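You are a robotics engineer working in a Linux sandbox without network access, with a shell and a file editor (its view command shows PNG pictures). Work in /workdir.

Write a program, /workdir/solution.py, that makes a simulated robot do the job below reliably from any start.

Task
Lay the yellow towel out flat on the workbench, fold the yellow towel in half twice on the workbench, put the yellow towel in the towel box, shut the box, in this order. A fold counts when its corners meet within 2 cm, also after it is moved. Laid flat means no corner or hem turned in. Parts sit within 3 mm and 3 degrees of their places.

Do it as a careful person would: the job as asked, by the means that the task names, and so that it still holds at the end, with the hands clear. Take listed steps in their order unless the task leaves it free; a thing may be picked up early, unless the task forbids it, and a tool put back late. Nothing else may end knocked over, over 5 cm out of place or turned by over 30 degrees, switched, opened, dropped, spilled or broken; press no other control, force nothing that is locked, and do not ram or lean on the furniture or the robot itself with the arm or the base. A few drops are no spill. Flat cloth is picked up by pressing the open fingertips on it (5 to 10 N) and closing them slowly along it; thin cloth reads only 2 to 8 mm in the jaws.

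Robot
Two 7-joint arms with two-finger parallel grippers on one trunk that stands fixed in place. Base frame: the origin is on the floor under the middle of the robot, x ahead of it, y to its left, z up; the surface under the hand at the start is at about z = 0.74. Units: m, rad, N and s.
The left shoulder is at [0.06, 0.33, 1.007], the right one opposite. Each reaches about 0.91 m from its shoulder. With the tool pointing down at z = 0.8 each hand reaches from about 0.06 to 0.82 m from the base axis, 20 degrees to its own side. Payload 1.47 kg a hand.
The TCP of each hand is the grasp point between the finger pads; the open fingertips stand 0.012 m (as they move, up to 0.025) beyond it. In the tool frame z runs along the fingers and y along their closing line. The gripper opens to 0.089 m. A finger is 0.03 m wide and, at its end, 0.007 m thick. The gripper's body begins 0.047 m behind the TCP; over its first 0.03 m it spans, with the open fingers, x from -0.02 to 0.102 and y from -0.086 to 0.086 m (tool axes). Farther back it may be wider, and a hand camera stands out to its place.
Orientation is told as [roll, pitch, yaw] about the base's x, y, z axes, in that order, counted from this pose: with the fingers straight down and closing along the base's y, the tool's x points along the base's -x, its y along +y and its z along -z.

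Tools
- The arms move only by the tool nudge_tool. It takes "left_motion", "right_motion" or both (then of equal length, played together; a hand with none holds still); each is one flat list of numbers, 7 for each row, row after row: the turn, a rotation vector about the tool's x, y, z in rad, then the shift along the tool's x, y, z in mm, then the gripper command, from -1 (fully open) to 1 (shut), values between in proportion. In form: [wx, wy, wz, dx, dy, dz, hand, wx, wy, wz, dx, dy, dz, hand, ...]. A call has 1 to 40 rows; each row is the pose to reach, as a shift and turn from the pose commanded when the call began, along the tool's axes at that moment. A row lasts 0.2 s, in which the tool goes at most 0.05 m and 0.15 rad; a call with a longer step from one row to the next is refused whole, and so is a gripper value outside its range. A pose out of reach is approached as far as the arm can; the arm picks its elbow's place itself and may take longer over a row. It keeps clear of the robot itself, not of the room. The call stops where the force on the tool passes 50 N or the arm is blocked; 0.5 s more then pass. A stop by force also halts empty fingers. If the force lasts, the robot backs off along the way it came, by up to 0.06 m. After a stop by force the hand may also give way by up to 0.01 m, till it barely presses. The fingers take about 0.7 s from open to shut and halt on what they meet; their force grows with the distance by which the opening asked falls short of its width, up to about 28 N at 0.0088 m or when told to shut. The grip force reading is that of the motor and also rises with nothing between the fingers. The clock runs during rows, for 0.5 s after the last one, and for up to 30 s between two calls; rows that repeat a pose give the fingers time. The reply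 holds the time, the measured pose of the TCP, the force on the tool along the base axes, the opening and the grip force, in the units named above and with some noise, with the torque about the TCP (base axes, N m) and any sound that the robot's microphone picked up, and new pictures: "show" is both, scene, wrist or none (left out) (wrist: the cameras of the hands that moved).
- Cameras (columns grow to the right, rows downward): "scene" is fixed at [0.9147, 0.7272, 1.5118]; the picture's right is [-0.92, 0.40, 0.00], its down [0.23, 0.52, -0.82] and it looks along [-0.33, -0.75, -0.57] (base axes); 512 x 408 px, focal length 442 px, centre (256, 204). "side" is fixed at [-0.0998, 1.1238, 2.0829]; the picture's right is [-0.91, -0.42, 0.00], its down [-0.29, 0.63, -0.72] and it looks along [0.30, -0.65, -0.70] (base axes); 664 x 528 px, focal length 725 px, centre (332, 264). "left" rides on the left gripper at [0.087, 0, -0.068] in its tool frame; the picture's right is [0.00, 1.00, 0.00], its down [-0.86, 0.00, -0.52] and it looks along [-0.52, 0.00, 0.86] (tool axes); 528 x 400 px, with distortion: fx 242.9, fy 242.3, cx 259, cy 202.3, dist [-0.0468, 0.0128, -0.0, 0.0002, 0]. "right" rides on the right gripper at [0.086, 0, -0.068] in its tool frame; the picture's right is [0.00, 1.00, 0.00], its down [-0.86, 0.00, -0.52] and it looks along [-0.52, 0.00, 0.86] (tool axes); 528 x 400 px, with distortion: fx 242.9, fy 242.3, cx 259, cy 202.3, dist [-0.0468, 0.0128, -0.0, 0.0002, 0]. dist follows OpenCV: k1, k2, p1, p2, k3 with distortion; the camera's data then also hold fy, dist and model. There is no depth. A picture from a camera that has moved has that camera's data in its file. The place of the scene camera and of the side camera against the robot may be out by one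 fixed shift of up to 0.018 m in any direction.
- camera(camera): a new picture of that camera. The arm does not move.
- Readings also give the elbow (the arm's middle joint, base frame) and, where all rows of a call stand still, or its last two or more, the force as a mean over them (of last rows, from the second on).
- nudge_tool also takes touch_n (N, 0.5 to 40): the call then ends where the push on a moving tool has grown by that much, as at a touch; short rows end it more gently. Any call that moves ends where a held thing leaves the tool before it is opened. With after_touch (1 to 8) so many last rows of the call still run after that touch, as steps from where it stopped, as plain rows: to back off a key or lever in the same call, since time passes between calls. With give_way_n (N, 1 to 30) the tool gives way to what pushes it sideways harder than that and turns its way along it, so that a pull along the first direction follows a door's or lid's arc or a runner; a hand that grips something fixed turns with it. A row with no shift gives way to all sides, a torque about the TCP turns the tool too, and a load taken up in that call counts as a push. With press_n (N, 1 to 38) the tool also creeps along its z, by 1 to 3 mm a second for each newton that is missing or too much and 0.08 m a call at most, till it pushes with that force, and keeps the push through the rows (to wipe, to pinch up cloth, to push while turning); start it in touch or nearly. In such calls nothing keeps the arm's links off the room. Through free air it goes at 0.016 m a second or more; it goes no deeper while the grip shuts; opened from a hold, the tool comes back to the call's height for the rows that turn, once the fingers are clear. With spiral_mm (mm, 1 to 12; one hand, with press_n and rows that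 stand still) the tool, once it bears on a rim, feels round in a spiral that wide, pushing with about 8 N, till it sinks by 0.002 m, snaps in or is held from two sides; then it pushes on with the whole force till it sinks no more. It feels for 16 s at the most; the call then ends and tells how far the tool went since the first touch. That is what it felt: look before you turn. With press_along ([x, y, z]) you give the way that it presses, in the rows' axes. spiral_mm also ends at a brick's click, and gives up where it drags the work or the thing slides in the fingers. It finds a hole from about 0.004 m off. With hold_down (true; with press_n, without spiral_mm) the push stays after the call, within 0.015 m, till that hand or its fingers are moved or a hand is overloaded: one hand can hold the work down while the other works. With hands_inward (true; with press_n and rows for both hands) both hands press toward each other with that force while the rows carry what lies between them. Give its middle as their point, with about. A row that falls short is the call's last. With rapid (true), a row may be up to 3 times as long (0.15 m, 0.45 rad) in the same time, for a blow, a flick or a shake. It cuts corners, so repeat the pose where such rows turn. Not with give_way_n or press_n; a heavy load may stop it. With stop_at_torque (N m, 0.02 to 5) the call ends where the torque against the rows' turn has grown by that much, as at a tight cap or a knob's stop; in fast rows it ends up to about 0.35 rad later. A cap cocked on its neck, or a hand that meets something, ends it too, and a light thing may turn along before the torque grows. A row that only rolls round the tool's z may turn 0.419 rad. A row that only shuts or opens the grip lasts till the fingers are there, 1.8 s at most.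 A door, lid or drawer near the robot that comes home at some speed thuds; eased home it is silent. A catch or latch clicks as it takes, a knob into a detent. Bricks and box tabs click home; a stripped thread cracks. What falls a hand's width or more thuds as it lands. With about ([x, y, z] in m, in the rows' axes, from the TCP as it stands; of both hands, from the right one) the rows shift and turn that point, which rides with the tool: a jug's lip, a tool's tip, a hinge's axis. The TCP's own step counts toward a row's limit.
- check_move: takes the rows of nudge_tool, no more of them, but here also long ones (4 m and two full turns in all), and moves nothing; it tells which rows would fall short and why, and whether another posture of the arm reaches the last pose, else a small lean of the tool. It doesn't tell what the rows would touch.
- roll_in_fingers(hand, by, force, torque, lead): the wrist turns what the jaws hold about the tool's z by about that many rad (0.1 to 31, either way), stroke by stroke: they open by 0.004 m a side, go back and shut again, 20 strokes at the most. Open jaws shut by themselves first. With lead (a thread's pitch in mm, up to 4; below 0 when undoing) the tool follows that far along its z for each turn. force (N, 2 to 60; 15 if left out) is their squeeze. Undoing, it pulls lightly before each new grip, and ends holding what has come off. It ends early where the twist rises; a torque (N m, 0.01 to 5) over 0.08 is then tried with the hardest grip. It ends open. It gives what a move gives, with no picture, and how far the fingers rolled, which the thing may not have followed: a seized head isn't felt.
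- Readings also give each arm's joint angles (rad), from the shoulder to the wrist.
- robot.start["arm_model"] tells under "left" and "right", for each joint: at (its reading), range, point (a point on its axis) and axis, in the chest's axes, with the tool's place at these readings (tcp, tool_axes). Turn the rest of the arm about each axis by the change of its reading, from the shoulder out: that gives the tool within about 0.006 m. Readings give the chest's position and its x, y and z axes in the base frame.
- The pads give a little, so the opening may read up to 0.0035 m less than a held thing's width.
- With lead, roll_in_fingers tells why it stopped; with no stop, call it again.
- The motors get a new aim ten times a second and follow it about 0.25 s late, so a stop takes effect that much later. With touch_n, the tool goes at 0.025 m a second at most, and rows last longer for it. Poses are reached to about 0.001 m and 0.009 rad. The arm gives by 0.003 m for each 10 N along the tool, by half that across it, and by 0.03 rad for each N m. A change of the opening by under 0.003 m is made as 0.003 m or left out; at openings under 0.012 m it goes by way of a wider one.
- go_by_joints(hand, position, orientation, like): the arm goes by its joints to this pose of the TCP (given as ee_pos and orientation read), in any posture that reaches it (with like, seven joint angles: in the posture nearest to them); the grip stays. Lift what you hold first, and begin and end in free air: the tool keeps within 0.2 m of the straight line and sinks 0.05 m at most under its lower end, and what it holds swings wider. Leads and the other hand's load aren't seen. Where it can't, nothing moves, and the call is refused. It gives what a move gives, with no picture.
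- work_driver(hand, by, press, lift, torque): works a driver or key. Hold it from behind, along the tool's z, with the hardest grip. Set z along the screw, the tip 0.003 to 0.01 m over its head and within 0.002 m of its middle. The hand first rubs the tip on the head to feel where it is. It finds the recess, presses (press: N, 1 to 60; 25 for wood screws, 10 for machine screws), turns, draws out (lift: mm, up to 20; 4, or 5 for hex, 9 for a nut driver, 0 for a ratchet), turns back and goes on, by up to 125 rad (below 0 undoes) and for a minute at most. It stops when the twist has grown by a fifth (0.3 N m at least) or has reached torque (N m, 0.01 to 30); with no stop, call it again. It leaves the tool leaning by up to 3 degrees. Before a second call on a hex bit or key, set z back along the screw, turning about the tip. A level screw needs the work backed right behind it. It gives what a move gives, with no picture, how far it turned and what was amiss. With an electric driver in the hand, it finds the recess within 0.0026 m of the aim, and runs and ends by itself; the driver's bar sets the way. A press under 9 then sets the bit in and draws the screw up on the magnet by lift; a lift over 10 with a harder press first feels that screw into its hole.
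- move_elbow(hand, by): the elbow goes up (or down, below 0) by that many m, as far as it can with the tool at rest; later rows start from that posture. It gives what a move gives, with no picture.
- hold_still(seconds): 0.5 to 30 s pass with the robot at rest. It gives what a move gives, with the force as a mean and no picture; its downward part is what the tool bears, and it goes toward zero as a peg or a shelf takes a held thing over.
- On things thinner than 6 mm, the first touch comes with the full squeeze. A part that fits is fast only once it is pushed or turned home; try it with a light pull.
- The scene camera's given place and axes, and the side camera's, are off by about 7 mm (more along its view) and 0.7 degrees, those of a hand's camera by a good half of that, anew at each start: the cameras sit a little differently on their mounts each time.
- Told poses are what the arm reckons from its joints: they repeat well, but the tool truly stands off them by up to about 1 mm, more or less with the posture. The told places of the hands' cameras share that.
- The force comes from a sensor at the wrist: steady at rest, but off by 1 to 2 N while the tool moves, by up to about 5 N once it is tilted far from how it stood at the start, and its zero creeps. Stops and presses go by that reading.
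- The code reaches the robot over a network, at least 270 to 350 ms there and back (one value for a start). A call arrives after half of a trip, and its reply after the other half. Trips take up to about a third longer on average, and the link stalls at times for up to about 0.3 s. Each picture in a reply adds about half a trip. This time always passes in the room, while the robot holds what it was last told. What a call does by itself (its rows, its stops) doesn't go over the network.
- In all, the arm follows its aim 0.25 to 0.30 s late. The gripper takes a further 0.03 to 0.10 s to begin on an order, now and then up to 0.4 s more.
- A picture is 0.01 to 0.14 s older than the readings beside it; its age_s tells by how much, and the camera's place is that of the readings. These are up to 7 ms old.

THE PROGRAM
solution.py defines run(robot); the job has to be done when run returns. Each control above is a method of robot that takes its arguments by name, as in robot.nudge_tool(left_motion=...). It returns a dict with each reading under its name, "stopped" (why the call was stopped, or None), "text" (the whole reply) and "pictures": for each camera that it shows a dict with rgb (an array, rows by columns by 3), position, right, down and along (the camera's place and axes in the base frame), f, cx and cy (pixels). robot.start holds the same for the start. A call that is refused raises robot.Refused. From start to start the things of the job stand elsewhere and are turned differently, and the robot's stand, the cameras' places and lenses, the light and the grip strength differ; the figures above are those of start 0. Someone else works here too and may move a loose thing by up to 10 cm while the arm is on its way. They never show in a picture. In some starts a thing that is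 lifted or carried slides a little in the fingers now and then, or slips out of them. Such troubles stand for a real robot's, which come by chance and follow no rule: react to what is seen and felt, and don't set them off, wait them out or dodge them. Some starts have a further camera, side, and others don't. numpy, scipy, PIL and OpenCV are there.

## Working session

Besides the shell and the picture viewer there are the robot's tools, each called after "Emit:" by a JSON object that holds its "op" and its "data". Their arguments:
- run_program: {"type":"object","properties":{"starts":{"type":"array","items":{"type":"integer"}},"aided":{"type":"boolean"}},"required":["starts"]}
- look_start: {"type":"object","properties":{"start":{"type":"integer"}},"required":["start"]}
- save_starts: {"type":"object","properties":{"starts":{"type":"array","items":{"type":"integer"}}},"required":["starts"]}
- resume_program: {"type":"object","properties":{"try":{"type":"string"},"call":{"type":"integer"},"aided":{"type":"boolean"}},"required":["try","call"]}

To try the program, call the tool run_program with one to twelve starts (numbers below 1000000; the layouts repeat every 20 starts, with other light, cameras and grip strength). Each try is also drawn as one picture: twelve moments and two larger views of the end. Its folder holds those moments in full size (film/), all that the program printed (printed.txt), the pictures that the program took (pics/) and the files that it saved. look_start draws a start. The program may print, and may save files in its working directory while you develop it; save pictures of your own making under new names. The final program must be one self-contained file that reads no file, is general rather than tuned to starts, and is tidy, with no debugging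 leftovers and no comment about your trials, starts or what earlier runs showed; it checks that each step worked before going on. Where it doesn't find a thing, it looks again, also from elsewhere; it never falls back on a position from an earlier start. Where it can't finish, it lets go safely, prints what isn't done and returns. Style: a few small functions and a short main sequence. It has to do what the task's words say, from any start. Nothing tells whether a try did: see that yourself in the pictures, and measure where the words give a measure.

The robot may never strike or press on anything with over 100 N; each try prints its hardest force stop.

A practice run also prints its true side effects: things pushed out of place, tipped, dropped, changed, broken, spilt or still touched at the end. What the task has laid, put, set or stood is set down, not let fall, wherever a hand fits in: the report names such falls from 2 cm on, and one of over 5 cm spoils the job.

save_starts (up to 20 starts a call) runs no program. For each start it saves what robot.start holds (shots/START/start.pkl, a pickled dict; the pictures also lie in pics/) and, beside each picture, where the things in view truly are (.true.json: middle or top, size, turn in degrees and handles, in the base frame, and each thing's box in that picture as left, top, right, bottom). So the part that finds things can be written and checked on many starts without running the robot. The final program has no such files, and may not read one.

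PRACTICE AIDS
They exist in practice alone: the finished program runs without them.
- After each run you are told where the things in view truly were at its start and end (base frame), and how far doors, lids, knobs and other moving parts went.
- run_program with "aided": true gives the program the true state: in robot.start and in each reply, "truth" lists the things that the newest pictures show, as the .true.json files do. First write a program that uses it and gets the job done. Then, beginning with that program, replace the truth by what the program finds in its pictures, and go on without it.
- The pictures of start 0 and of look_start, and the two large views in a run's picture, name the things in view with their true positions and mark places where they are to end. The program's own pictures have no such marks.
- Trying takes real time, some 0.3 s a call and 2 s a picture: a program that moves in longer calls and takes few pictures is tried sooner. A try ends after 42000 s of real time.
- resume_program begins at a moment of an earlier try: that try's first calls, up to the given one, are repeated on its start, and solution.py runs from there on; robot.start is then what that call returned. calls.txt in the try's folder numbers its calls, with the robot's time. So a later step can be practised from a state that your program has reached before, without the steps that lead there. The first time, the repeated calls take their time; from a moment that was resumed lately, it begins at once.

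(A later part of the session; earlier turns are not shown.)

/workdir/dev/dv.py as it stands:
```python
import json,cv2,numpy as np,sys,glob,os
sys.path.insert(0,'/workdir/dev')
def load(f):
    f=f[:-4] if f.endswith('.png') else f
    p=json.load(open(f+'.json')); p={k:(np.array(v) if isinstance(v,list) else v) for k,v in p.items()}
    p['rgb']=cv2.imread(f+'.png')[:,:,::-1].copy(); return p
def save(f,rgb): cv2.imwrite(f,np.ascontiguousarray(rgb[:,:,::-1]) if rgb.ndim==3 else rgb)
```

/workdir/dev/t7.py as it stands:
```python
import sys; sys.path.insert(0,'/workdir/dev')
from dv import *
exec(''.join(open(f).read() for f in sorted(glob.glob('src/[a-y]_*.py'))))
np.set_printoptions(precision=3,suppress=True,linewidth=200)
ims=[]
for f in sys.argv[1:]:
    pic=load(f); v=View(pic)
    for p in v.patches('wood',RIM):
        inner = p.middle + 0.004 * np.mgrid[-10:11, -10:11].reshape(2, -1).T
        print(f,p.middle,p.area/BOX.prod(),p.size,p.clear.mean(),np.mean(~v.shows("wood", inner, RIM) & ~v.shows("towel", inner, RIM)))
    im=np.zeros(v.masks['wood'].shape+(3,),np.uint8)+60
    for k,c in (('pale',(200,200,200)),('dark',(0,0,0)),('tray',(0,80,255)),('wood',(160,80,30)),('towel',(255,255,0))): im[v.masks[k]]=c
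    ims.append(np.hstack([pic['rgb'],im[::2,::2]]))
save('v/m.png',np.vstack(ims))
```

Emit:
{"op": "run_program", "data": {"starts": [0,3,4,5,11,12,15,17], "aided": true}}

```text
start 0: the program crashed; ended at 501 s after 182 calls; force stops 0; side effects: blot towel is still touched; picture: runs/017_start0/film.png
truly, at the start (base frame, m): yellow towel middle [0.739, 0.195, 0.762], its own corners [[0.768, 0.141, 0.76], [0.842, 0.264, 0.796], [0.641, 0.281, 0.776], [0.644, 0.102, 0.747]], 32% lying open; workbench top [0.647, -0.245, 0.74], turned -90.0 degrees; towel box top [0.467, -0.585, 0.745], turned -90.0 degrees; towel box lid middle [0.425, 0.177, 0.757], turned -1.0 degrees; drip tray middle [0.74, 0.192, 0.754], turned -89.0 degrees
truly, at the end (base frame, m): yellow towel middle [0.353, -0.344, 0.757], its own corners [[0.285, -0.295, 0.745], [0.325, -0.288, 0.743], [0.354, -0.275, 0.746], [0.428, -0.206, 0.75]], 24% lying open; workbench top [0.647, -0.245, 0.74], turned -90.0 degrees; towel box top [0.467, -0.585, 0.745], turned -90.0 degrees; towel box lid middle [0.425, 0.177, 0.757], turned -1.0 degrees; towel box middle [0.467, -0.585, 0.767], turned -90.0 degrees
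Traceback (most recent call last):
  File "solution.py", line 952, in run
    do_job(rig, Site(rig))
    ~~~~~~^^^^^^^^^^^^^^^^
  File "solution.py", line 940, in do_job
    pack_towel(rig, site)
    ~~~~~~~~~~^^^^^^^^^^^
  File "solution.py", line 926, in pack_towel
    flat = lay_flat(rig, site)
  File "solution.py", line 706, in lay_flat
    patch = find_towel(rig, site.towel, "right")
  File "solution.py", line 997, in g
    r = f(*a, **k); after(r, *a, **k); return r
  File "solution.py", line 498, in find_towel
    return search(rig, "towel", largest, near, hand)
  File "solution.py", line 448, in search
    patch = pick(look_at(rig, hand or nearer_hand(place), vec(*place), height))
                 ~~~~~~~^^^^^^^^^^^^^^^^^^^^^^^^^^^^^^^^^^^^^^^^^^^^^^^^^^^^^^
  File "solution.py", line 440, in look_at
    rig.travel({hand: pose(xy - 0.05 * along(yaw), height, yaw, WIDE)})
    ~~~~~~~~~~^^^^^^^^^^^^^^^^^^^^^^^^^^^^^^^^^^^^^^^^^^^^^^^^^^^^^^^^^
  File "solution.py", line 192, in travel
    self.move({h: [high(self.aim[h]), high(p), p] for h, p in goals.items()}, speed=0.24)
    ~~~~~~~~~^^^^^^^^^^^^^^^^^^^^^^^^^^^^^^^^^^^^^^^^^^^^^^^^^^^^^^^^^^^^^^^^^^^^^^^^^^^^
  File "solution.py", line 170, in move
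    return self.play({h: path[1:] + path[-1:] * rest for h, path in paths.items()}, **options)
           ~~~~~~~~~^^^^^^^^^^^^^^^^^^^^^^^^^^^^^^^^^^^^^^^^^^^^^^^^^^^^^^^^^^^^^^^^^^^^^^^^^^
  File "solution.py", line 970, in play
    try: return _Rig.play(s, paths, **kw)
                ~~~~~~~~~^^^^^^^^^^^^^^^^
  File "solution.py", line 147, in play
    self.reply = self.robot.nudge_tool(**{h + "_motion": self.rows(h, real[h]) for h in part}, **options)
                 ~~~~~~~~~~~~~~~~~~~~~^^^^^^^^^^^^^^^^^^^^^^^^^^^^^^^^^^^^^^^^^^^^^^^^^^^^^^^^^^^^^^^^^^^
Refused: row 1 steps farther than a row can; nothing moved

start 3: the program ran to its end; ended at 333 s after 140 calls; force stops 0; side effects: none; picture: runs/017_start3/film.png
truly, at the start (base frame, m): yellow towel middle [0.666, 0.242, 0.762], its own corners [[0.704, 0.194, 0.76], [0.755, 0.328, 0.796], [0.554, 0.309, 0.776], [0.589, 0.133, 0.747]], 32% lying open; workbench top [0.647, -0.195, 0.74], turned -90.0 degrees; towel box top [0.467, -0.535, 0.745], turned -90.0 degrees; towel box lid middle [0.397, 0.168, 0.757], turned 10.0 degrees; drip tray middle [0.667, 0.239, 0.754], turned -78.0 degrees; towel box middle [0.467, -0.535, 0.767], turned -90.0 degrees
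truly, at the end (base frame, m): yellow towel middle [0.465, -0.534, 0.758], its own corners [[0.553, -0.461, 0.766], [0.562, -0.465, 0.765], [0.563, -0.467, 0.756], [0.555, -0.475, 0.748]], 27% lying open; workbench top [0.647, -0.195, 0.74], turned -90.0 degrees; towel box lid middle [0.467, -0.536, 0.805], turned 90.0 degrees; towel box middle [0.467, -0.535, 0.767], turned -90.0 degrees

start 4: the program ran to its end; ended at 129 s after 73 calls; force stops 0; side effects: none; picture: runs/017_start4/film.png
truly, at the start (base frame, m): yellow towel middle [0.7, 0.128, 0.762], its own corners [[0.749, 0.092, 0.76], [0.762, 0.235, 0.796], [0.574, 0.162, 0.776], [0.656, 0.002, 0.747]], 32% lying open; workbench top [0.647, -0.245, 0.74], turned -90.0 degrees; towel box top [0.467, -0.585, 0.745], turned -90.0 degrees; towel box lid middle [0.42, 0.114, 0.757], turned 9.0 degrees; drip tray middle [0.702, 0.125, 0.754], turned -63.0 degrees
truly, at the end (base frame, m): yellow towel middle [0.7, 0.128, 0.762], its own corners [[0.749, 0.092, 0.76], [0.762, 0.235, 0.796], [0.574, 0.162, 0.776], [0.656, 0.002, 0.747]], 32% lying open; workbench top [0.647, -0.245, 0.74], turned -90.0 degrees; towel box top [0.467, -0.585, 0.745], turned -90.0 degrees; towel box lid middle [0.384, 0.198, 0.757], turned 6.0 degrees; towel box middle [0.467, -0.585, 0.767], turned -90.0 degrees

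start 5: the program crashed; ended at 251 s after 101 calls; force stops 0; side effects: blot towel is still touched; picture: runs/017_start5/film.png
truly, at the start (base frame, m): yellow towel middle [0.726, 0.276, 0.762], its own corners [[0.768, 0.231, 0.76], [0.808, 0.369, 0.796], [0.609, 0.333, 0.776], [0.658, 0.161, 0.747]], 32% lying open; workbench top [0.647, -0.095, 0.74], turned -90.0 degrees; towel box top [0.467, -0.435, 0.745], turned -90.0 degrees; towel box lid middle [0.413, 0.275, 0.757], turned 170.0 degrees; drip tray middle [0.727, 0.273, 0.754], turned -74.0 degrees; towel box middle [0.467, -0.435, 0.767], turned -90.0 degrees
truly, at the end (base frame, m): yellow towel middle [0.359, -0.144, 0.756], its own corners [[0.402, -0.152, 0.748], [0.408, -0.146, 0.743], [0.487, -0.134, 0.743], [0.424, 0.046, 0.747]], 37% lying open; workbench top [0.647, -0.095, 0.74], turned -90.0 degrees; towel box top [0.467, -0.435, 0.745], turned -90.0 degrees; towel box lid middle [0.41, 0.296, 0.757], turned -178.0 degrees; towel box middle [0.467, -0.435, 0.767], turned -90.0 degrees
Traceback (most recent call last):
  File "solution.py", line 952, in run
    do_job(rig, Site(rig))
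    ~~~~~~^^^^^^^^^^^^^^^^
  File "solution.py", line 940, in do_job
    pack_towel(rig, site)
    ~~~~~~~~~~^^^^^^^^^^^
  File "solution.py", line 926, in pack_towel
    flat = lay_flat(rig, site)
  File "solution.py", line 706, in lay_flat
    patch = find_towel(rig, site.towel, "right")
  File "solution.py", line 997, in g
    r = f(*a, **k); after(r, *a, **k); return r
  File "solution.py", line 498, in find_towel
    return search(rig, "towel", largest, near, hand)
  File "solution.py", line 448, in search
    patch = pick(look_at(rig, hand or nearer_hand(place), vec(*place), height))
                 ~~~~~~~^^^^^^^^^^^^^^^^^^^^^^^^^^^^^^^^^^^^^^^^^^^^^^^^^^^^^^
  File "solution.py", line 440, in look_at
    rig.travel({hand: pose(xy - 0.05 * along(yaw), height, yaw, WIDE)})
    ~~~~~~~~~~^^^^^^^^^^^^^^^^^^^^^^^^^^^^^^^^^^^^^^^^^^^^^^^^^^^^^^^^^
  File "solution.py", line 192, in travel
    self.move({h: [high(self.aim[h]), high(p), p] for h, p in goals.items()}, speed=0.24)
    ~~~~~~~~~^^^^^^^^^^^^^^^^^^^^^^^^^^^^^^^^^^^^^^^^^^^^^^^^^^^^^^^^^^^^^^^^^^^^^^^^^^^^
  File "solution.py", line 170, in move
    return self.play({h: path[1:] + path[-1:] * rest for h, path in paths.items()}, **options)
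           ~~~~~~~~~^^^^^^^^^^^^^^^^^^^^^^^^^^^^^^^^^^^^^^^^^^^^^^^^^^^^^^^^^^^^^^^^^^^^^^^^^^
  File "solution.py", line 970, in play
    try: return _Rig.play(s, paths, **kw)
                ~~~~~~~~~^^^^^^^^^^^^^^^^
  File "solution.py", line 147, in play
    self.reply = self.robot.nudge_tool(**{h + "_motion": self.rows(h, real[h]) for h in part}, **options)
                 ~~~~~~~~~~~~~~~~~~~~~^^^^^^^^^^^^^^^^^^^^^^^^^^^^^^^^^^^^^^^^^^^^^^^^^^^^^^^^^^^^^^^^^^^
Refused: row 1 steps farther than a row can; nothing moved

start 11: the program crashed; ended at 92 s after 50 calls; force stops 0; side effects: blot towel is still touched; picture: runs/017_start11/film.png
truly, at the start (base frame, m): yellow towel middle [0.607, 0.361, 0.762], its own corners [[0.636, 0.308, 0.76], [0.709, 0.431, 0.796], [0.507, 0.446, 0.776], [0.513, 0.267, 0.747]], 32% lying open; workbench top [0.597, -0.095, 0.74], turned -90.0 degrees; towel box top [0.417, -0.435, 0.745], turned -90.0 degrees; towel box lid middle [0.339, 0.215, 0.757], turned 167.0 degrees; drip tray middle [0.607, 0.358, 0.754], turned -88.0 degrees
truly, at the end (base frame, m): yellow towel middle [0.403, 0.008, 0.756], its own corners [[0.447, -0.078, 0.746], [0.531, 0.095, 0.743], [0.39, 0.095, 0.743], [0.371, -0.114, 0.743]], 40% lying open; workbench top [0.597, -0.095, 0.74], turned -90.0 degrees; towel box top [0.417, -0.435, 0.745], turned -90.0 degrees; towel box lid middle [0.339, 0.289, 0.757], turned -180.0 degrees; towel box middle [0.417, -0.435, 0.767], turned -90.0 degrees
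Traceback (most recent call last):
  File "solution.py", line 952, in run
    do_job(rig, Site(rig))
    ~~~~~~^^^^^^^^^^^^^^^^
  File "solution.py", line 940, in do_job
    pack_towel(rig, site)
    ~~~~~~~~~~^^^^^^^^^^^
  File "solution.py", line 926, in pack_towel
    flat = lay_flat(rig, site)
  File "solution.py", line 706, in lay_flat
    patch = find_towel(rig, site.towel, "right")
  File "solution.py", line 997, in g
    r = f(*a, **k); after(r, *a, **k); return r
  File "solution.py", line 498, in find_towel
    return search(rig, "towel", largest, near, hand)
  File "solution.py", line 448, in search
    patch = pick(look_at(rig, hand or nearer_hand(place), vec(*place), height))
                 ~~~~~~~^^^^^^^^^^^^^^^^^^^^^^^^^^^^^^^^^^^^^^^^^^^^^^^^^^^^^^
  File "solution.py", line 440, in look_at
    rig.travel({hand: pose(xy - 0.05 * along(yaw), height, yaw, WIDE)})
    ~~~~~~~~~~^^^^^^^^^^^^^^^^^^^^^^^^^^^^^^^^^^^^^^^^^^^^^^^^^^^^^^^^^
  File "solution.py", line 192, in travel
    self.move({h: [high(self.aim[h]), high(p), p] for h, p in goals.items()}, speed=0.24)
    ~~~~~~~~~^^^^^^^^^^^^^^^^^^^^^^^^^^^^^^^^^^^^^^^^^^^^^^^^^^^^^^^^^^^^^^^^^^^^^^^^^^^^
  File "solution.py", line 170, in move
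    return self.play({h: path[1:] + path[-1:] * rest for h, path in paths.items()}, **options)
           ~~~~~~~~~^^^^^^^^^^^^^^^^^^^^^^^^^^^^^^^^^^^^^^^^^^^^^^^^^^^^^^^^^^^^^^^^^^^^^^^^^^
  File "solution.py", line 970, in play
    try: return _Rig.play(s, paths, **kw)
                ~~~~~~~~~^^^^^^^^^^^^^^^^
  File "solution.py", line 147, in play
    self.reply = self.robot.nudge_tool(**{h + "_motion": self.rows(h, real[h]) for h in part}, **options)
                 ~~~~~~~~~~~~~~~~~~~~~^^^^^^^^^^^^^^^^^^^^^^^^^^^^^^^^^^^^^^^^^^^^^^^^^^^^^^^^^^^^^^^^^^^
Refused: row 1 steps farther than a row can; nothing moved

start 12: the program ran to its end; ended at 399 s after 169 calls; force stops 0; side effects: none; picture: runs/017_start12/film.png
truly, at the start (base frame, m): yellow towel middle [0.738, 0.248, 0.762], its own corners [[0.79, 0.215, 0.76], [0.793, 0.359, 0.796], [0.61, 0.273, 0.776], [0.703, 0.119, 0.747]], 33% lying open; workbench top [0.697, -0.145, 0.74], turned -90.0 degrees; towel box top [0.517, -0.485, 0.745], turned -90.0 degrees; towel box lid middle [0.471, 0.198, 0.757], turned -7.0 degrees; drip tray middle [0.74, 0.245, 0.754], turned -59.0 degrees
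truly, at the end (base frame, m): yellow towel middle [0.514, -0.488, 0.758], its own corners [[0.6, -0.404, 0.765], [0.624, -0.43, 0.76], [0.61, -0.428, 0.755], [0.605, -0.432, 0.749]], 28% lying open; workbench top [0.697, -0.145, 0.74], turned -90.0 degrees; towel box top [0.518, -0.485, 0.745], turned -90.0 degrees; towel box lid middle [0.519, -0.485, 0.805], turned 90.0 degrees; towel box middle [0.518, -0.485, 0.767], turned -90.0 degrees

start 15: the program crashed; ended at 51 s after 27 calls; force stops 0; side effects: blot towel is still touched; picture: runs/017_start15/film.png
truly, at the start (base frame, m): yellow towel middle [0.669, 0.32, 0.762], its own corners [[0.697, 0.266, 0.76], [0.773, 0.388, 0.796], [0.572, 0.408, 0.776], [0.573, 0.228, 0.747]], 32% lying open; workbench top [0.697, -0.145, 0.74], turned -90.0 degrees; towel box top [0.517, -0.485, 0.745], turned -90.0 degrees; towel box lid middle [0.423, 0.242, 0.757], turned -7.0 degrees; drip tray middle [0.669, 0.317, 0.754], turned -89.0 degrees
truly, at the end (base frame, m): yellow towel middle [0.429, -0.061, 0.757], its own corners [[0.484, -0.142, 0.746], [0.607, -0.013, 0.747], [0.417, 0.039, 0.743], [0.399, -0.162, 0.743]], 37% lying open; workbench top [0.697, -0.145, 0.74], turned -90.0 degrees; towel box top [0.517, -0.485, 0.745], turned -90.0 degrees; towel box lid middle [0.423, 0.242, 0.757], turned -7.0 degrees; towel box middle [0.517, -0.485, 0.767], turned -90.0 degrees
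Traceback (most recent call last):
  File "solution.py", line 952, in run
    do_job(rig, Site(rig))
    ~~~~~~^^^^^^^^^^^^^^^^
  File "solution.py", line 940, in do_job
    pack_towel(rig, site)
    ~~~~~~~~~~^^^^^^^^^^^
  File "solution.py", line 926, in pack_towel
    flat = lay_flat(rig, site)
  File "solution.py", line 706, in lay_flat
    patch = find_towel(rig, site.towel, "right")
  File "solution.py", line 997, in g
    r = f(*a, **k); after(r, *a, **k); return r
  File "solution.py", line 498, in find_towel
    return search(rig, "towel", largest, near, hand)
  File "solution.py", line 448, in search
    patch = pick(look_at(rig, hand or nearer_hand(place), vec(*place), height))
                 ~~~~~~~^^^^^^^^^^^^^^^^^^^^^^^^^^^^^^^^^^^^^^^^^^^^^^^^^^^^^^
  File "solution.py", line 440, in look_at
    rig.travel({hand: pose(xy - 0.05 * along(yaw), height, yaw, WIDE)})
    ~~~~~~~~~~^^^^^^^^^^^^^^^^^^^^^^^^^^^^^^^^^^^^^^^^^^^^^^^^^^^^^^^^^
  File "solution.py", line 192, in travel
    self.move({h: [high(self.aim[h]), high(p), p] for h, p in goals.items()}, speed=0.24)
    ~~~~~~~~~^^^^^^^^^^^^^^^^^^^^^^^^^^^^^^^^^^^^^^^^^^^^^^^^^^^^^^^^^^^^^^^^^^^^^^^^^^^^
  File "solution.py", line 170, in move
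    return self.play({h: path[1:] + path[-1:] * rest for h, path in paths.items()}, **options)
           ~~~~~~~~~^^^^^^^^^^^^^^^^^^^^^^^^^^^^^^^^^^^^^^^^^^^^^^^^^^^^^^^^^^^^^^^^^^^^^^^^^^
  File "solution.py", line 970, in play
    try: return _Rig.play(s, paths, **kw)
                ~~~~~~~~~^^^^^^^^^^^^^^^^
  File "solution.py", line 147, in play
    self.reply = self.robot.nudge_tool(**{h + "_motion": self.rows(h, real[h]) for h in part}, **options)
                 ~~~~~~~~~~~~~~~~~~~~~^^^^^^^^^^^^^^^^^^^^^^^^^^^^^^^^^^^^^^^^^^^^^^^^^^^^^^^^^^^^^^^^^^^
Refused: row 1 steps farther than a row can; nothing moved

start 17: the program ran to its end; ended at 521 s after 190 calls; force stops 0; side effects: none; picture: runs/017_start17/film.png
truly, at the start (base frame, m): yellow towel middle [0.717, 0.131, 0.762], its own corners [[0.72, 0.07, 0.76], [0.839, 0.151, 0.796], [0.663, 0.25, 0.776], [0.591, 0.086, 0.747]], 33% lying open; workbench top [0.647, -0.295, 0.74], turned -90.0 degrees; towel box top [0.467, -0.635, 0.745], turned -90.0 degrees; towel box lid middle [0.422, 0.105, 0.757], turned -2.0 degrees; drip tray middle [0.716, 0.128, 0.754], turned -113.0 degrees
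truly, at the end (base frame, m): yellow towel middle [0.464, -0.638, 0.757], its own corners [[0.548, -0.713, 0.768], [0.563, -0.707, 0.765], [0.563, -0.706, 0.755], [0.549, -0.702, 0.748]], 29% lying open; workbench top [0.647, -0.295, 0.74], turned -90.0 degrees; towel box top [0.467, -0.635, 0.745], turned -90.0 degrees; towel box lid middle [0.467, -0.636, 0.805], turned 90.0 degrees; towel box middle [0.467, -0.635, 0.767], turned -90.0 degrees
```

```bash
cd /workdir
cat > dev/brief.sh <<'E'
#!/bin/sh
# brief.sh rundir : condensed log
grep -v '^\[carried\]\|^\[after\]\|^\[towel\]\|    mount\|    box \[\|in hand\|    lid \[\|settle' /workdir/runs/$1/log.txt | sed 's/ j=\[[^]]*\]//g; s/ wall=[0-9]*//; s/ elb=[-0-9.]*//; s/ size=\[[^]]*\]//; s/ mid=\[[^]]*\]//; s/d01,23|12,30|02,13//; s/0\.\([0-9]\)/.\1/g; s/ clear=1.00//' | cut -c1-190
E
chmod +x dev/brief.sh; dev/brief.sh 017_start3; echo; echo ---- 4; cat runs/017_start4/log.txt | cut -c1-200 | head -30; cat runs/017_start*/log.txt | grep -c settle;  cat runs/017_start*/log.txt | grep settle | head -8; for s in 0 3 5 12 17; do grep -o 'wall=[0-9]* elb=[-0-9.]*' runs/017_start$s/log.txt | tail -1; done
```

```text
== shift_lid
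    site .3 -.43938577 .062745534 -.16225448846817017
    seen a=.318 (.735,.343)f4.0 (.691,.337)f8.2 (.537,.311)f1.7 (.582,.130)f1.1 (.759,.162)f1.6
    true [[.704,.194,.76],[.755,.328,.796],[.554,.309,.776],[.589,.133,.747]] top .799 open .32  [148, 182, 203, 131, 190, 261]
== trail
[pinched] t=65.3 | l [.648,.237,.788] w=.0125
    seen a=.400 (.288,-.009)f.8 (.281,-.163)f3.9 (.361,-.215)f.9 (.489,-.171)f1.6 (.532,-.096)f1.4 (.575,-.021)f1.1
    true [[.489,-.171,.747],[.574,-.025,.755],[.383,-.001,.746],[.36,-.216,.743]] top .801 open .39  [169, 216, 193, 137, 200, 287]
== trail
[pinched] t=89.8 | r [.556,-.028,.769] w=.0058
    seen a=.511 (.529,.043)f1.4 (.288,-.338)f4.0 (.501,-.263)f2.6 (.622,-.144)f.7
    true [[.455,-.23,.743],[.3,-.332,.76],[.621,-.144,.743],[.5,-.029,.743]] top .778 open .52  [186, 167, 372, 206, 187, 363]
== spread
[pinched] t=115.3 | l [.527,.021,.778] w=.0051 | r [.302,-.323,.778] w=.0029
    seen a=.610 (.499,-.030)f.9 (.338,.072)f2.9 (.298,.051)f4.0 (.319,-.372)f2.1 (.572,-.241)f1.0
    true [[.571,-.243,.743],[.326,-.37,.753],[.498,-.03,.743],[.339,.069,.744]] top .766 open .61  [276, 187, 381, 389, 225, 439]
== spread
[pinched] t=145.4 | l [.479,-.037,.77] w=.0035 | r [.329,-.353,.77] w=.0045
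[carried taut] t=152.6 | l [.52,.008,1.061] w=.0035 | r [.52,-.333,1.06] w=.0038
    seen a=.921 (.585,.026)f.7 (.304,.017)f1.0 (.336,-.361)f2.8 (.551,-.374)f1.1
    true [[.552,-.374,.743],[.344,-.357,.743],[.309,.014,.751],[.585,.025,.743]] top .773 open .94  [209, 276, 373, 400, 458, 452]
== spread
[RECOVER] t=176.7 | l [.571,.012,.769] w=.0003 | r [.541,-.355,.769] w=.0045
Trying again: the fingers found no cloth
    seen a=.945 (.591,.017)f1.0 (.313,.027)f1.1 (.318,-.361)f1.5 (.560,-.374)f.9
    true [[.56,-.374,.743],[.325,-.36,.743],[.318,.023,.75],[.591,.016,.743]] top .767 open .97  [235, 273, 383, 391, 465, 461]
== spread
[RECOVER] t=195.2 | l [.576,.005,.769] w=.0 | r [.549,-.356,.769] w=.0038
Trying again: the fingers found no cloth
    seen a=.971 (.598,.014)f1.1 (.319,.030)f.9 (.305,-.361)f1.6 (.566,-.377)f.8
    true [[.566,-.377,.743],[.306,-.363,.743],[.324,.026,.75],[.598,.013,.743]] top .75 open 1.0  [260, 274, 389, 391, 470, 476]
    quad [[.319,.031],[.306,-.359],[.573,-.379],[.599,.01]]
== fold_lengthwise
[RECOVER] t=214.3 | l [.452,.0,.77] w=.0 | r [.437,-.348,.769] w=.0061
Trying again: the fingers found no cloth
    site .3 -.43938577 .062745534 -.16225448846817017
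    seen a=.966 (.596,.013)f.9 (.323,.031)f1.0 (.304,-.359)f1.0 (.564,-.376)f.8
    true [[.563,-.378,.743],[.305,-.361,.743],[.328,.026,.75],[.595,.012,.743]] top .752 open .99  [259, 267, 388, 391, 467, 472]
    quad [[.323,.033],[.304,-.358],[.569,-.379],[.597,.009]]
== fold_lengthwise
[pinched] t=231.7 | l [.455,-.001,.772] w=.0058 | r [.434,-.347,.769] w=.0067
    seen a=.499 (.553,.053)f1.0 (.414,.037)f.9 (.424,-.353)f1.5 (.557,-.356)f.9
    true [[.432,-.359,.745],[.424,-.354,.745],[.417,.031,.756],[.421,.029,.743]] top .763 open .53  [9, 14, 385, 388, 390, 383]
    quad [[.414,.037],[.422,-.359],[.557,-.347],[.555,.052]]
== fold_across
[edge pinched] t=251.9 | r [.49,-.324,.77] w=.0122
    seen a=.252 (.556,.053)f.6 (.415,.054)f.8 (.404,-.142)f1.5 (.554,-.144)f1.3
    true [[.422,.045,.763],[.418,.052,.76],[.417,.04,.749],[.421,.036,.743]] top .776 open .28  [9, 8, 16, 22, 16, 24]
    quad [[.415,.053],[.407,-.151],[.56,-.145],[.557,.046]]
    seen a=.253 (.557,.052)f.6 (.416,.053)f.6 (.404,-.141)f1.4 (.554,-.144)f1.4
    true [[.422,.045,.763],[.418,.052,.76],[.417,.04,.749],[.421,.036,.743]] top .776 open .28  [9, 8, 16, 22, 16, 24]
    quad [[.416,.054],[.407,-.151],[.561,-.145],[.558,.047]]
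== stow
[edge pinched] t=279.9 | r [.485,-.128,.774] w=.0122
== stowed True
    true [[.553,-.461,.766],[.562,-.465,.765],[.563,-.467,.756],[.555,-.475,.748]] top .78 open .27  [10, 14, 9, 23, 15, 21]
== shut_box
The towel lies folded in the shut box.

---- 4
    box [ 0.4674 -0.5768  0.0052] true {'centre': [0.467, -0.585, 0.767], 'yaw': -90.0, 'tilt': 0}
    mount [-0.0067 -0.0009 -0.002  -0.0002  0.0037  0.003 ] [ 0.4672 -0.5844  0.0068] 0.9966329966329966
    lid [ 0.4259  0.1128 -1.4136] true {'centre': [0.42, 0.114, 0.757], 'yaw': 9.0, 'tilt': 0}
== shift_lid
    lid [ 0.4256  0.1127 -1.4139] true {'centre': [0.42, 0.114, 0.757], 'yaw': 9.0, 'tilt': 0}
[RECOVER] t=44.5 wall=46 elb=-0.47 | l [0.425,0.112,0.778] w=0.0 j=[0.3,0.2,0.2,2.4,-0.1,0.5,0.8] | r [0.38,-0.584,1.02] w=0.0887 j=[1.9,0.3,-2.6,2.1,0.1,1.3,-0.8]
Trying again: the fingers missed the knob
== shift_lid
[RECOVER] t=70.5 wall=75 elb=-0.56 | l [0.38,0.621,1.02] w=0.0887 j=[-0.3,-0.2,-0.4,2.1,-0.1,1.2,-0.7] | r [0.55,-0.479,1.052] w=0.0887 j=[1.7,-0.8,-1.4,1.6,-0.8,1.6,0.2]
Trying again: the lid is nowhere to be seen
== shift_lid
[RECOVER] t=99.7 wall=105 elb=-0.56 | l [0.381,0.62,1.019] w=0.0887 j=[-0.4,-0.2,-0.3,2.1,-0.1,1.2,-0.7] | r [0.55,-0.481,1.051] w=0.0887 j=[1.7,-0.8,-1.4,1.6,-0.8,1.7,0.2]
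Trying again: the lid is nowhere to be seen
== shift_lid
[RECOVER] t=126.5 wall=136 elb=-0.56 | l [0.382,0.619,1.02] w=0.0887 j=[-0.5,-0.2,-0.2,2.1,-0.0,1.2,-0.7] | r [0.551,-0.479,1.049] w=0.0887 j=[1.7,-0.8,-1.4,1.6,-0.8,1.7,0.3]
Trying again: the lid is nowhere to be seen
Not done: the towel does not lie folded in the box
0
wall=1667 elb=-0.53
wall=869 elb=-0.59
wall=766 elb=-0.46
wall=981 elb=-0.42
wall=1900 elb=-0.50
```

```bash
cd /workdir && ls runs/017_start4/pics | grep png | tr '\n' ' '; python3 dev/t7.py $(ls runs/017_start4/pics/*left.png | sed -n '5,6p')
```

```text
000_left.png 000_right.png 000_scene.png 000_side.png 003_right.png 005_right.png 007_right.png 010_right.png 012_right.png 015_right.png 018_left.png 020_left.png 023_left.png 025_left.png 033_left.png 036_left.png 038_left.png 041_right.png 043_right.png 046_left.png 048_right.png 051_right.png 053_left.png 056_left.png 058_left.png 061_right.png 063_right.png 066_left.png 068_right.png 071_right.png 073_left.png 076_left.png 078_left.png 081_right.png 083_right.png 086_left.png 088_right.png 091_right.png runs/017_start4/pics/025_left.png [0.443 0.115] 0.7525874488177946 [0.218 0.166] 1.0 0.08163265306122448
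runs/017_start4/pics/025_left.png [ 0.29  -0.031] 0.049656303827881644 [0.113 0.024] 0.4214046822742475 0.7346938775510204
runs/017_start4/pics/033_left.png [ 0.289 -0.032] 0.051830836696441146 [0.119 0.025] 0.42071197411003236 0.7278911564625851
```

View /workdir/v/m.png

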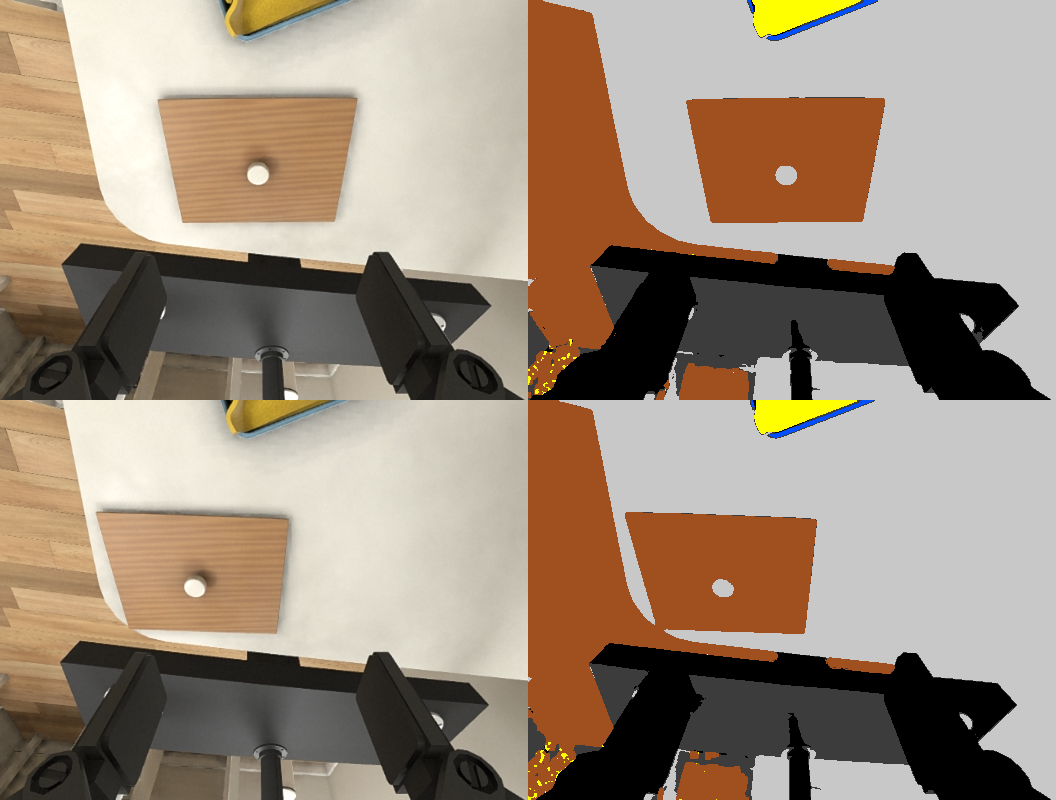

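```bash
cd /workdir && sed -i 's/^grep -v/grep -v "^    seen\\|^    site" \/workdir\/runs\/$1\/log.txt | grep -v/; s/ \/workdir\/runs\/$1\/log.txt | sed/ | sed/' dev/brief.sh; cat dev/brief.sh | tail -1 | cut -c1-200; for s in 12 17; do echo "---- $s"; dev/brief.sh 017_start$s; done; grep -n -A12 'def pinch' dev/lib.py
```

```text
grep -v "^    seen\|^    site" /workdir/runs/$1/log.txt | grep -v '^\[carried\]\|^\[after\]\|^\[towel\]\|    mount\|    box \[\|in hand\|    lid \[\|settle' | sed 's/ j=\[[^]]*\]//g; s/ wall=[0-9]*//;
---- 12
== shift_lid
    true [[.79,.215,.76],[.793,.359,.796],[.61,.273,.776],[.703,.119,.747]] top .799 open .33  [148, 182, 203, 130, 190, 261]
== trail
[pinched] t=66.7 | l [.731,.241,.787] w=.0131
    true [[.542,-.134,.747],[.522,.07,.746],[.425,-.079,.746],[.386,-.155,.743]] top .817 open .34  [205, 85, 178, 157, 129, 263]
== trail
[pinched] t=94.3 | r [.529,-.12,.77] w=.0029
    true [[.351,-.27,.763],[.591,-.144,.753],[.602,.062,.749],[.693,-.095,.749]] top .776 open .56  [271, 181, 206, 384, 416, 113]
== spread
[pinched] t=118.6 | l [.534,.093,.776] w=.0032 | r [.354,-.259,.772] w=.0049
    true [[.353,-.334,.753],[.54,-.143,.75],[.417,.139,.76],[.611,-.049,.749]] top .766 open .65  [267, 270, 308, 384, 477, 118]
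== spread
[pinched] t=149.6 | l [.594,-.047,.768] w=.0023 | r [.358,-.319,.772] w=.0043
[carried taut] t=157.9 | l [.55,.072,1.06] w=.0023 | r [.55,-.301,1.059] w=.0032
    true [[.344,-.323,.744],[.598,-.329,.753],[.623,.067,.743],[.345,.065,.747]] top .763 open .98  [254, 278, 397, 388, 480, 468]
== spread
[pinched] t=184.4 | l [.611,.051,.769] w=.0032 | r [.588,-.314,.77] w=.004
[carried taut] t=191.1 | l [.55,.072,1.061] w=.0029 | r [.55,-.302,1.061] w=.0029
    true [[.628,-.305,.743],[.348,-.305,.746],[.341,.081,.75],[.615,.095,.743]] top .753 open 1.0  [280, 274, 386, 400, 481, 481]
    quad [[.338,.088],[.348,-.302],[.631,-.305],[.618,.09]]
== fold_lengthwise
[pinched] t=215.7 | l [.475,.068,.769] w=.0065 | r [.484,-.282,.77] w=.0043
    true [[.448,-.313,.745],[.444,-.305,.753],[.444,.078,.753],[.452,.073,.745]] top .76 open .52  [12, 12, 383, 386, 391, 378]
    quad [[.443,.084],[.444,-.308],[.583,-.308],[.583,.093]]
== fold_across
[edge pinched] t=238.3 | r [.512,-.275,.77] w=.0104
    true [[.451,.111,.773],[.454,.124,.754],[.447,.101,.749],[.455,.1,.743]] top .784 open .27  [23, 10, 25, 32, 26, 26]
    quad [[.439,.128],[.437,-.079],[.579,-.082],[.588,.108]]
    true [[.451,.111,.773],[.454,.124,.754],[.447,.101,.749],[.455,.1,.743]] top .784 open .27  [23, 10, 25, 32, 26, 26]
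    quad [[.44,.128],[.438,-.08],[.58,-.081],[.588,.107]]
== stow
[edge pinched] t=264.6 | r [.509,-.06,.775] w=.0101
== stowed True
    true [[.6,-.404,.765],[.624,-.43,.76],[.61,-.427,.755],[.604,-.432,.749]] top .785 open .28  [36, 10, 15, 32, 27, 23]
== shut_box
== shift_lid
   !! 302.9 stopped in row 8 (left hand): the held thing left the tool; the commanded pose is now the measured one
[RECOVER] t=302.9 | l [.48,.07,.817] w=.0 | r [.38,-.484,1.02] w=.0868
Trying again: stopped in row 8 (left hand): the held thing left the tool; the commanded pose is now the measured one
== free_box
== stowed True
    true [[.6,-.404,.765],[.624,-.43,.76],[.61,-.427,.755],[.604,-.432,.749]] top .785 open .28  [36, 10, 15, 32, 27, 23]
== shut_box
== shift_lid
[RECOVER] t=355.8 | l [.384,.618,1.019] w=.0887 | r [.496,-.075,.778] w=.0
Trying again: the fingers missed the knob
== free_box
== stowed True
    true [[.6,-.404,.765],[.624,-.43,.76],[.61,-.427,.755],[.604,-.432,.749]] top .785 open .28  [36, 10, 15, 32, 27, 23]
== shut_box
The towel lies folded in the shut box.
---- 17
    true [[.72,.07,.76],[.839,.151,.796],[.663,.25,.776],[.591,.086,.747]] top .799 open .33  [148, 181, 203, 131, 189, 261]
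== trail
[pinched] t=47.5 | l [.715,.131,.785] w=.0109
    true [[.374,-.271,.755],[.55,-.206,.749],[.47,-.133,.743],[.424,-.229,.743]] top .804 open .28  [188, 106, 108, 66, 169, 128]
== trail
[pinched] t=71.9 | r [.531,-.207,.768] w=.0028
    true [[.402,-.354,.743],[.326,-.421,.773],[.583,-.127,.761],[.624,-.096,.747]] top .776 open .54  [106, 53, 391, 340, 291, 442]
== spread
[pinched] t=99.8 | l [.609,-.109,.768] w=.0063 | r [.455,-.426,.771] w=.0063
    true [[.41,-.42,.748],[.44,-.534,.744],[.573,-.163,.743],[.322,-.071,.747]] top .772 open .83  [118, 267, 394, 360, 304, 478]
== spread
[pinched] t=133.6 | l [.553,-.171,.769] w=.0063 | r [.311,-.46,.771] w=.0046
[carried taut] t=14.0 | l [.52,-.065,1.06] w=.0038 | r [.52,-.453,1.06] w=.0038
    true [[.379,-.379,.764],[.469,-.404,.744],[.344,-.065,.778],[.538,-.172,.743]] top .785 open .54  [96, 224, 363, 262, 316, 242]
== spread
[pinched] t=167.8 | l [.518,-.176,.768] w=.0046 | r [.314,-.441,.772] w=.0049
[carried taut] t=174.2 | l [.521,-.078,1.061] w=.0038 | r [.52,-.44,1.06] w=.0035
    true [[.362,-.414,.743],[.443,-.331,.743],[.542,-.14,.743],[.315,-.074,.758]] top .784 open .44  [116, 237, 215, 344, 328, 288]
== spread
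[pinched] t=20.4 | l [.32,-.083,.769] w=.0049 | r [.352,-.431,.776] w=.0032
   !! 203.4 stopped in row 9 (right hand): the held thing left the tool; the commanded pose is now the measured one
[RECOVER] t=203.4 | l [.521,-.098,1.06] w=.0035 | r [.519,-.421,1.06] w=.0
Trying again: stopped in row 9 (right hand): the held thing left the tool; the commanded pose is now the measured one
    true [[.592,-.068,.745],[.381,-.152,.743],[.602,-.11,.761],[.336,-.1,.754]] top .795 open .29  [227, 266, 226, 258, 46, 70]
== trail
[pinched] t=226.2 | r [.491,-.116,.787] w=.0147
    true [[.446,-.333,.748],[.32,-.331,.743],[.434,-.408,.793],[.35,-.317,.749]] top .804 open .22  [126, 131, 146, 97, 88, 34]
== trail
[pinched] t=252.3 | r [.433,-.346,.775] w=.0059
    true [[.325,-.417,.765],[.521,-.231,.754],[.605,-.096,.747],[.545,-.192,.747]] top .779 open .43  [270, 113, 159, 315, 426, 46]
== spread
[pinched] t=279.4 | l [.548,-.052,.773] w=.0032 | r [.318,-.407,.771] w=.0032
    true [[.335,-.47,.77],[.415,-.242,.759],[.38,-.017,.756],[.479,-.134,.743]] top .775 open .41  [242, 154, 228, 367, 455, 127]
== spread
[pinched] t=312.8 | l [.332,-.064,.772] w=.0049 | r [.329,-.471,.773] w=.0035
    true [[.347,-.472,.753],[.277,-.26,.743],[.367,-.015,.757],[.482,-.119,.743]] top .781 open .46  [223, 156, 261, 378, 457, 249]
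== spread
[pinched] t=345.6 | l [.463,-.124,.773] w=.0066 | r [.355,-.459,.772] w=.0053
[carried taut] t=35.6 | l [.52,-.085,1.06] w=.0063 | r [.52,-.433,1.06] w=.0028
    true [[.339,-.445,.743],[.505,-.237,.743],[.426,.008,.754],[.3,-.076,.758]] top .768 open .53  [266, 151, 258, 371, 461, 261]
== spread
[pinched] t=377.9 | l [.304,-.082,.77] w=.0032 | r [.34,-.426,.771] w=.0049
[carried taut] t=382.7 | l [.52,-.084,1.06] w=.0032 | r [.521,-.434,1.06] w=.0049
    true [[.305,-.466,.749],[.579,-.474,.743],[.59,-.076,.744],[.317,-.077,.754]] top .754 open 1.0  [274, 273, 398, 389, 483, 476]
    quad [[.307,-.08],[.301,-.469],[.582,-.474],[.591,-.074]]
== fold_lengthwise
[pinched] t=409.0 | l [.454,-.099,.77] w=.0046 | r [.447,-.45,.77] w=.0053
    true [[.494,-.455,.743],[.501,-.449,.744],[.507,-.066,.753],[.501,-.071,.743]] top .76 open .52  [9, 13, 383, 384, 389, 378]
    quad [[.365,-.05],[.359,-.454],[.505,-.455],[.507,-.065]]
== fold_across
[edge pinched] t=431.7 | r [.438,-.42,.771] w=.0112
    true [[.494,-.059,.763],[.498,-.045,.76],[.507,-.059,.75],[.501,-.063,.743]] top .779 open .28  [15, 10, 19, 22, 18, 25]
    quad [[.359,-.053],[.36,-.247],[.516,-.252],[.509,-.042]]
    true [[.494,-.059,.763],[.498,-.045,.76],[.507,-.059,.75],[.501,-.063,.743]] top .779 open .28  [15, 10, 19, 22, 18, 25]
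    quad [[.36,-.053],[.361,-.247],[.516,-.252],[.509,-.042]]
== stow
[edge pinched] t=462.4 | r [.438,-.23,.773] w=.0105
== stowed True
    true [[.548,-.713,.769],[.563,-.707,.765],[.563,-.706,.755],[.549,-.702,.748]] top .782 open .29  [17, 16, 10, 24, 22, 23]
== shut_box
The towel lies folded in the shut box.
65:def pinch(g, spots, w=0.045, h=0.015, pics=True, deeper=0.001):
66-    g.move(speed=0.24, **{k: [(A(*p[:2], TABLE + tip(w) + h + 0.05), R, gap(w)), (A(*p[:2], TABLE + tip(w) + h),)] for k, (p, R) in spots.items()})
67-    z = {}
68-    for k, (p, R) in spots.items():
69-        g.move(**{k: [(A(*p[:2], TABLE + tip(w) - 0.006),)]}, touch_n=4, speed=0.025); z[k] = g.pos(k)[2]
70-    g.say('touch')
71-    if pics:
72-        for k in spots: g.look(k)
73-    g.play({k: [(A(*p[:2], z[k] - deeper + tip(w * f) - tip(w)) + R[:, 0] * 0.001 * (i % 2), R, gap(w * f) if f else SHUT) for i, f in enumerate((1, 0.85, 0.7, 0.55, 0.4, 0))] for k, (p, R) in spots.items()}); g.say('pinched')
74-    if pics:
75-        for k in spots: g.look(k)
76-def project(pic, P):
77-    d = np.asarray(P, float) - pic['position']; z = d @ np.asarray(pic['along'])
```

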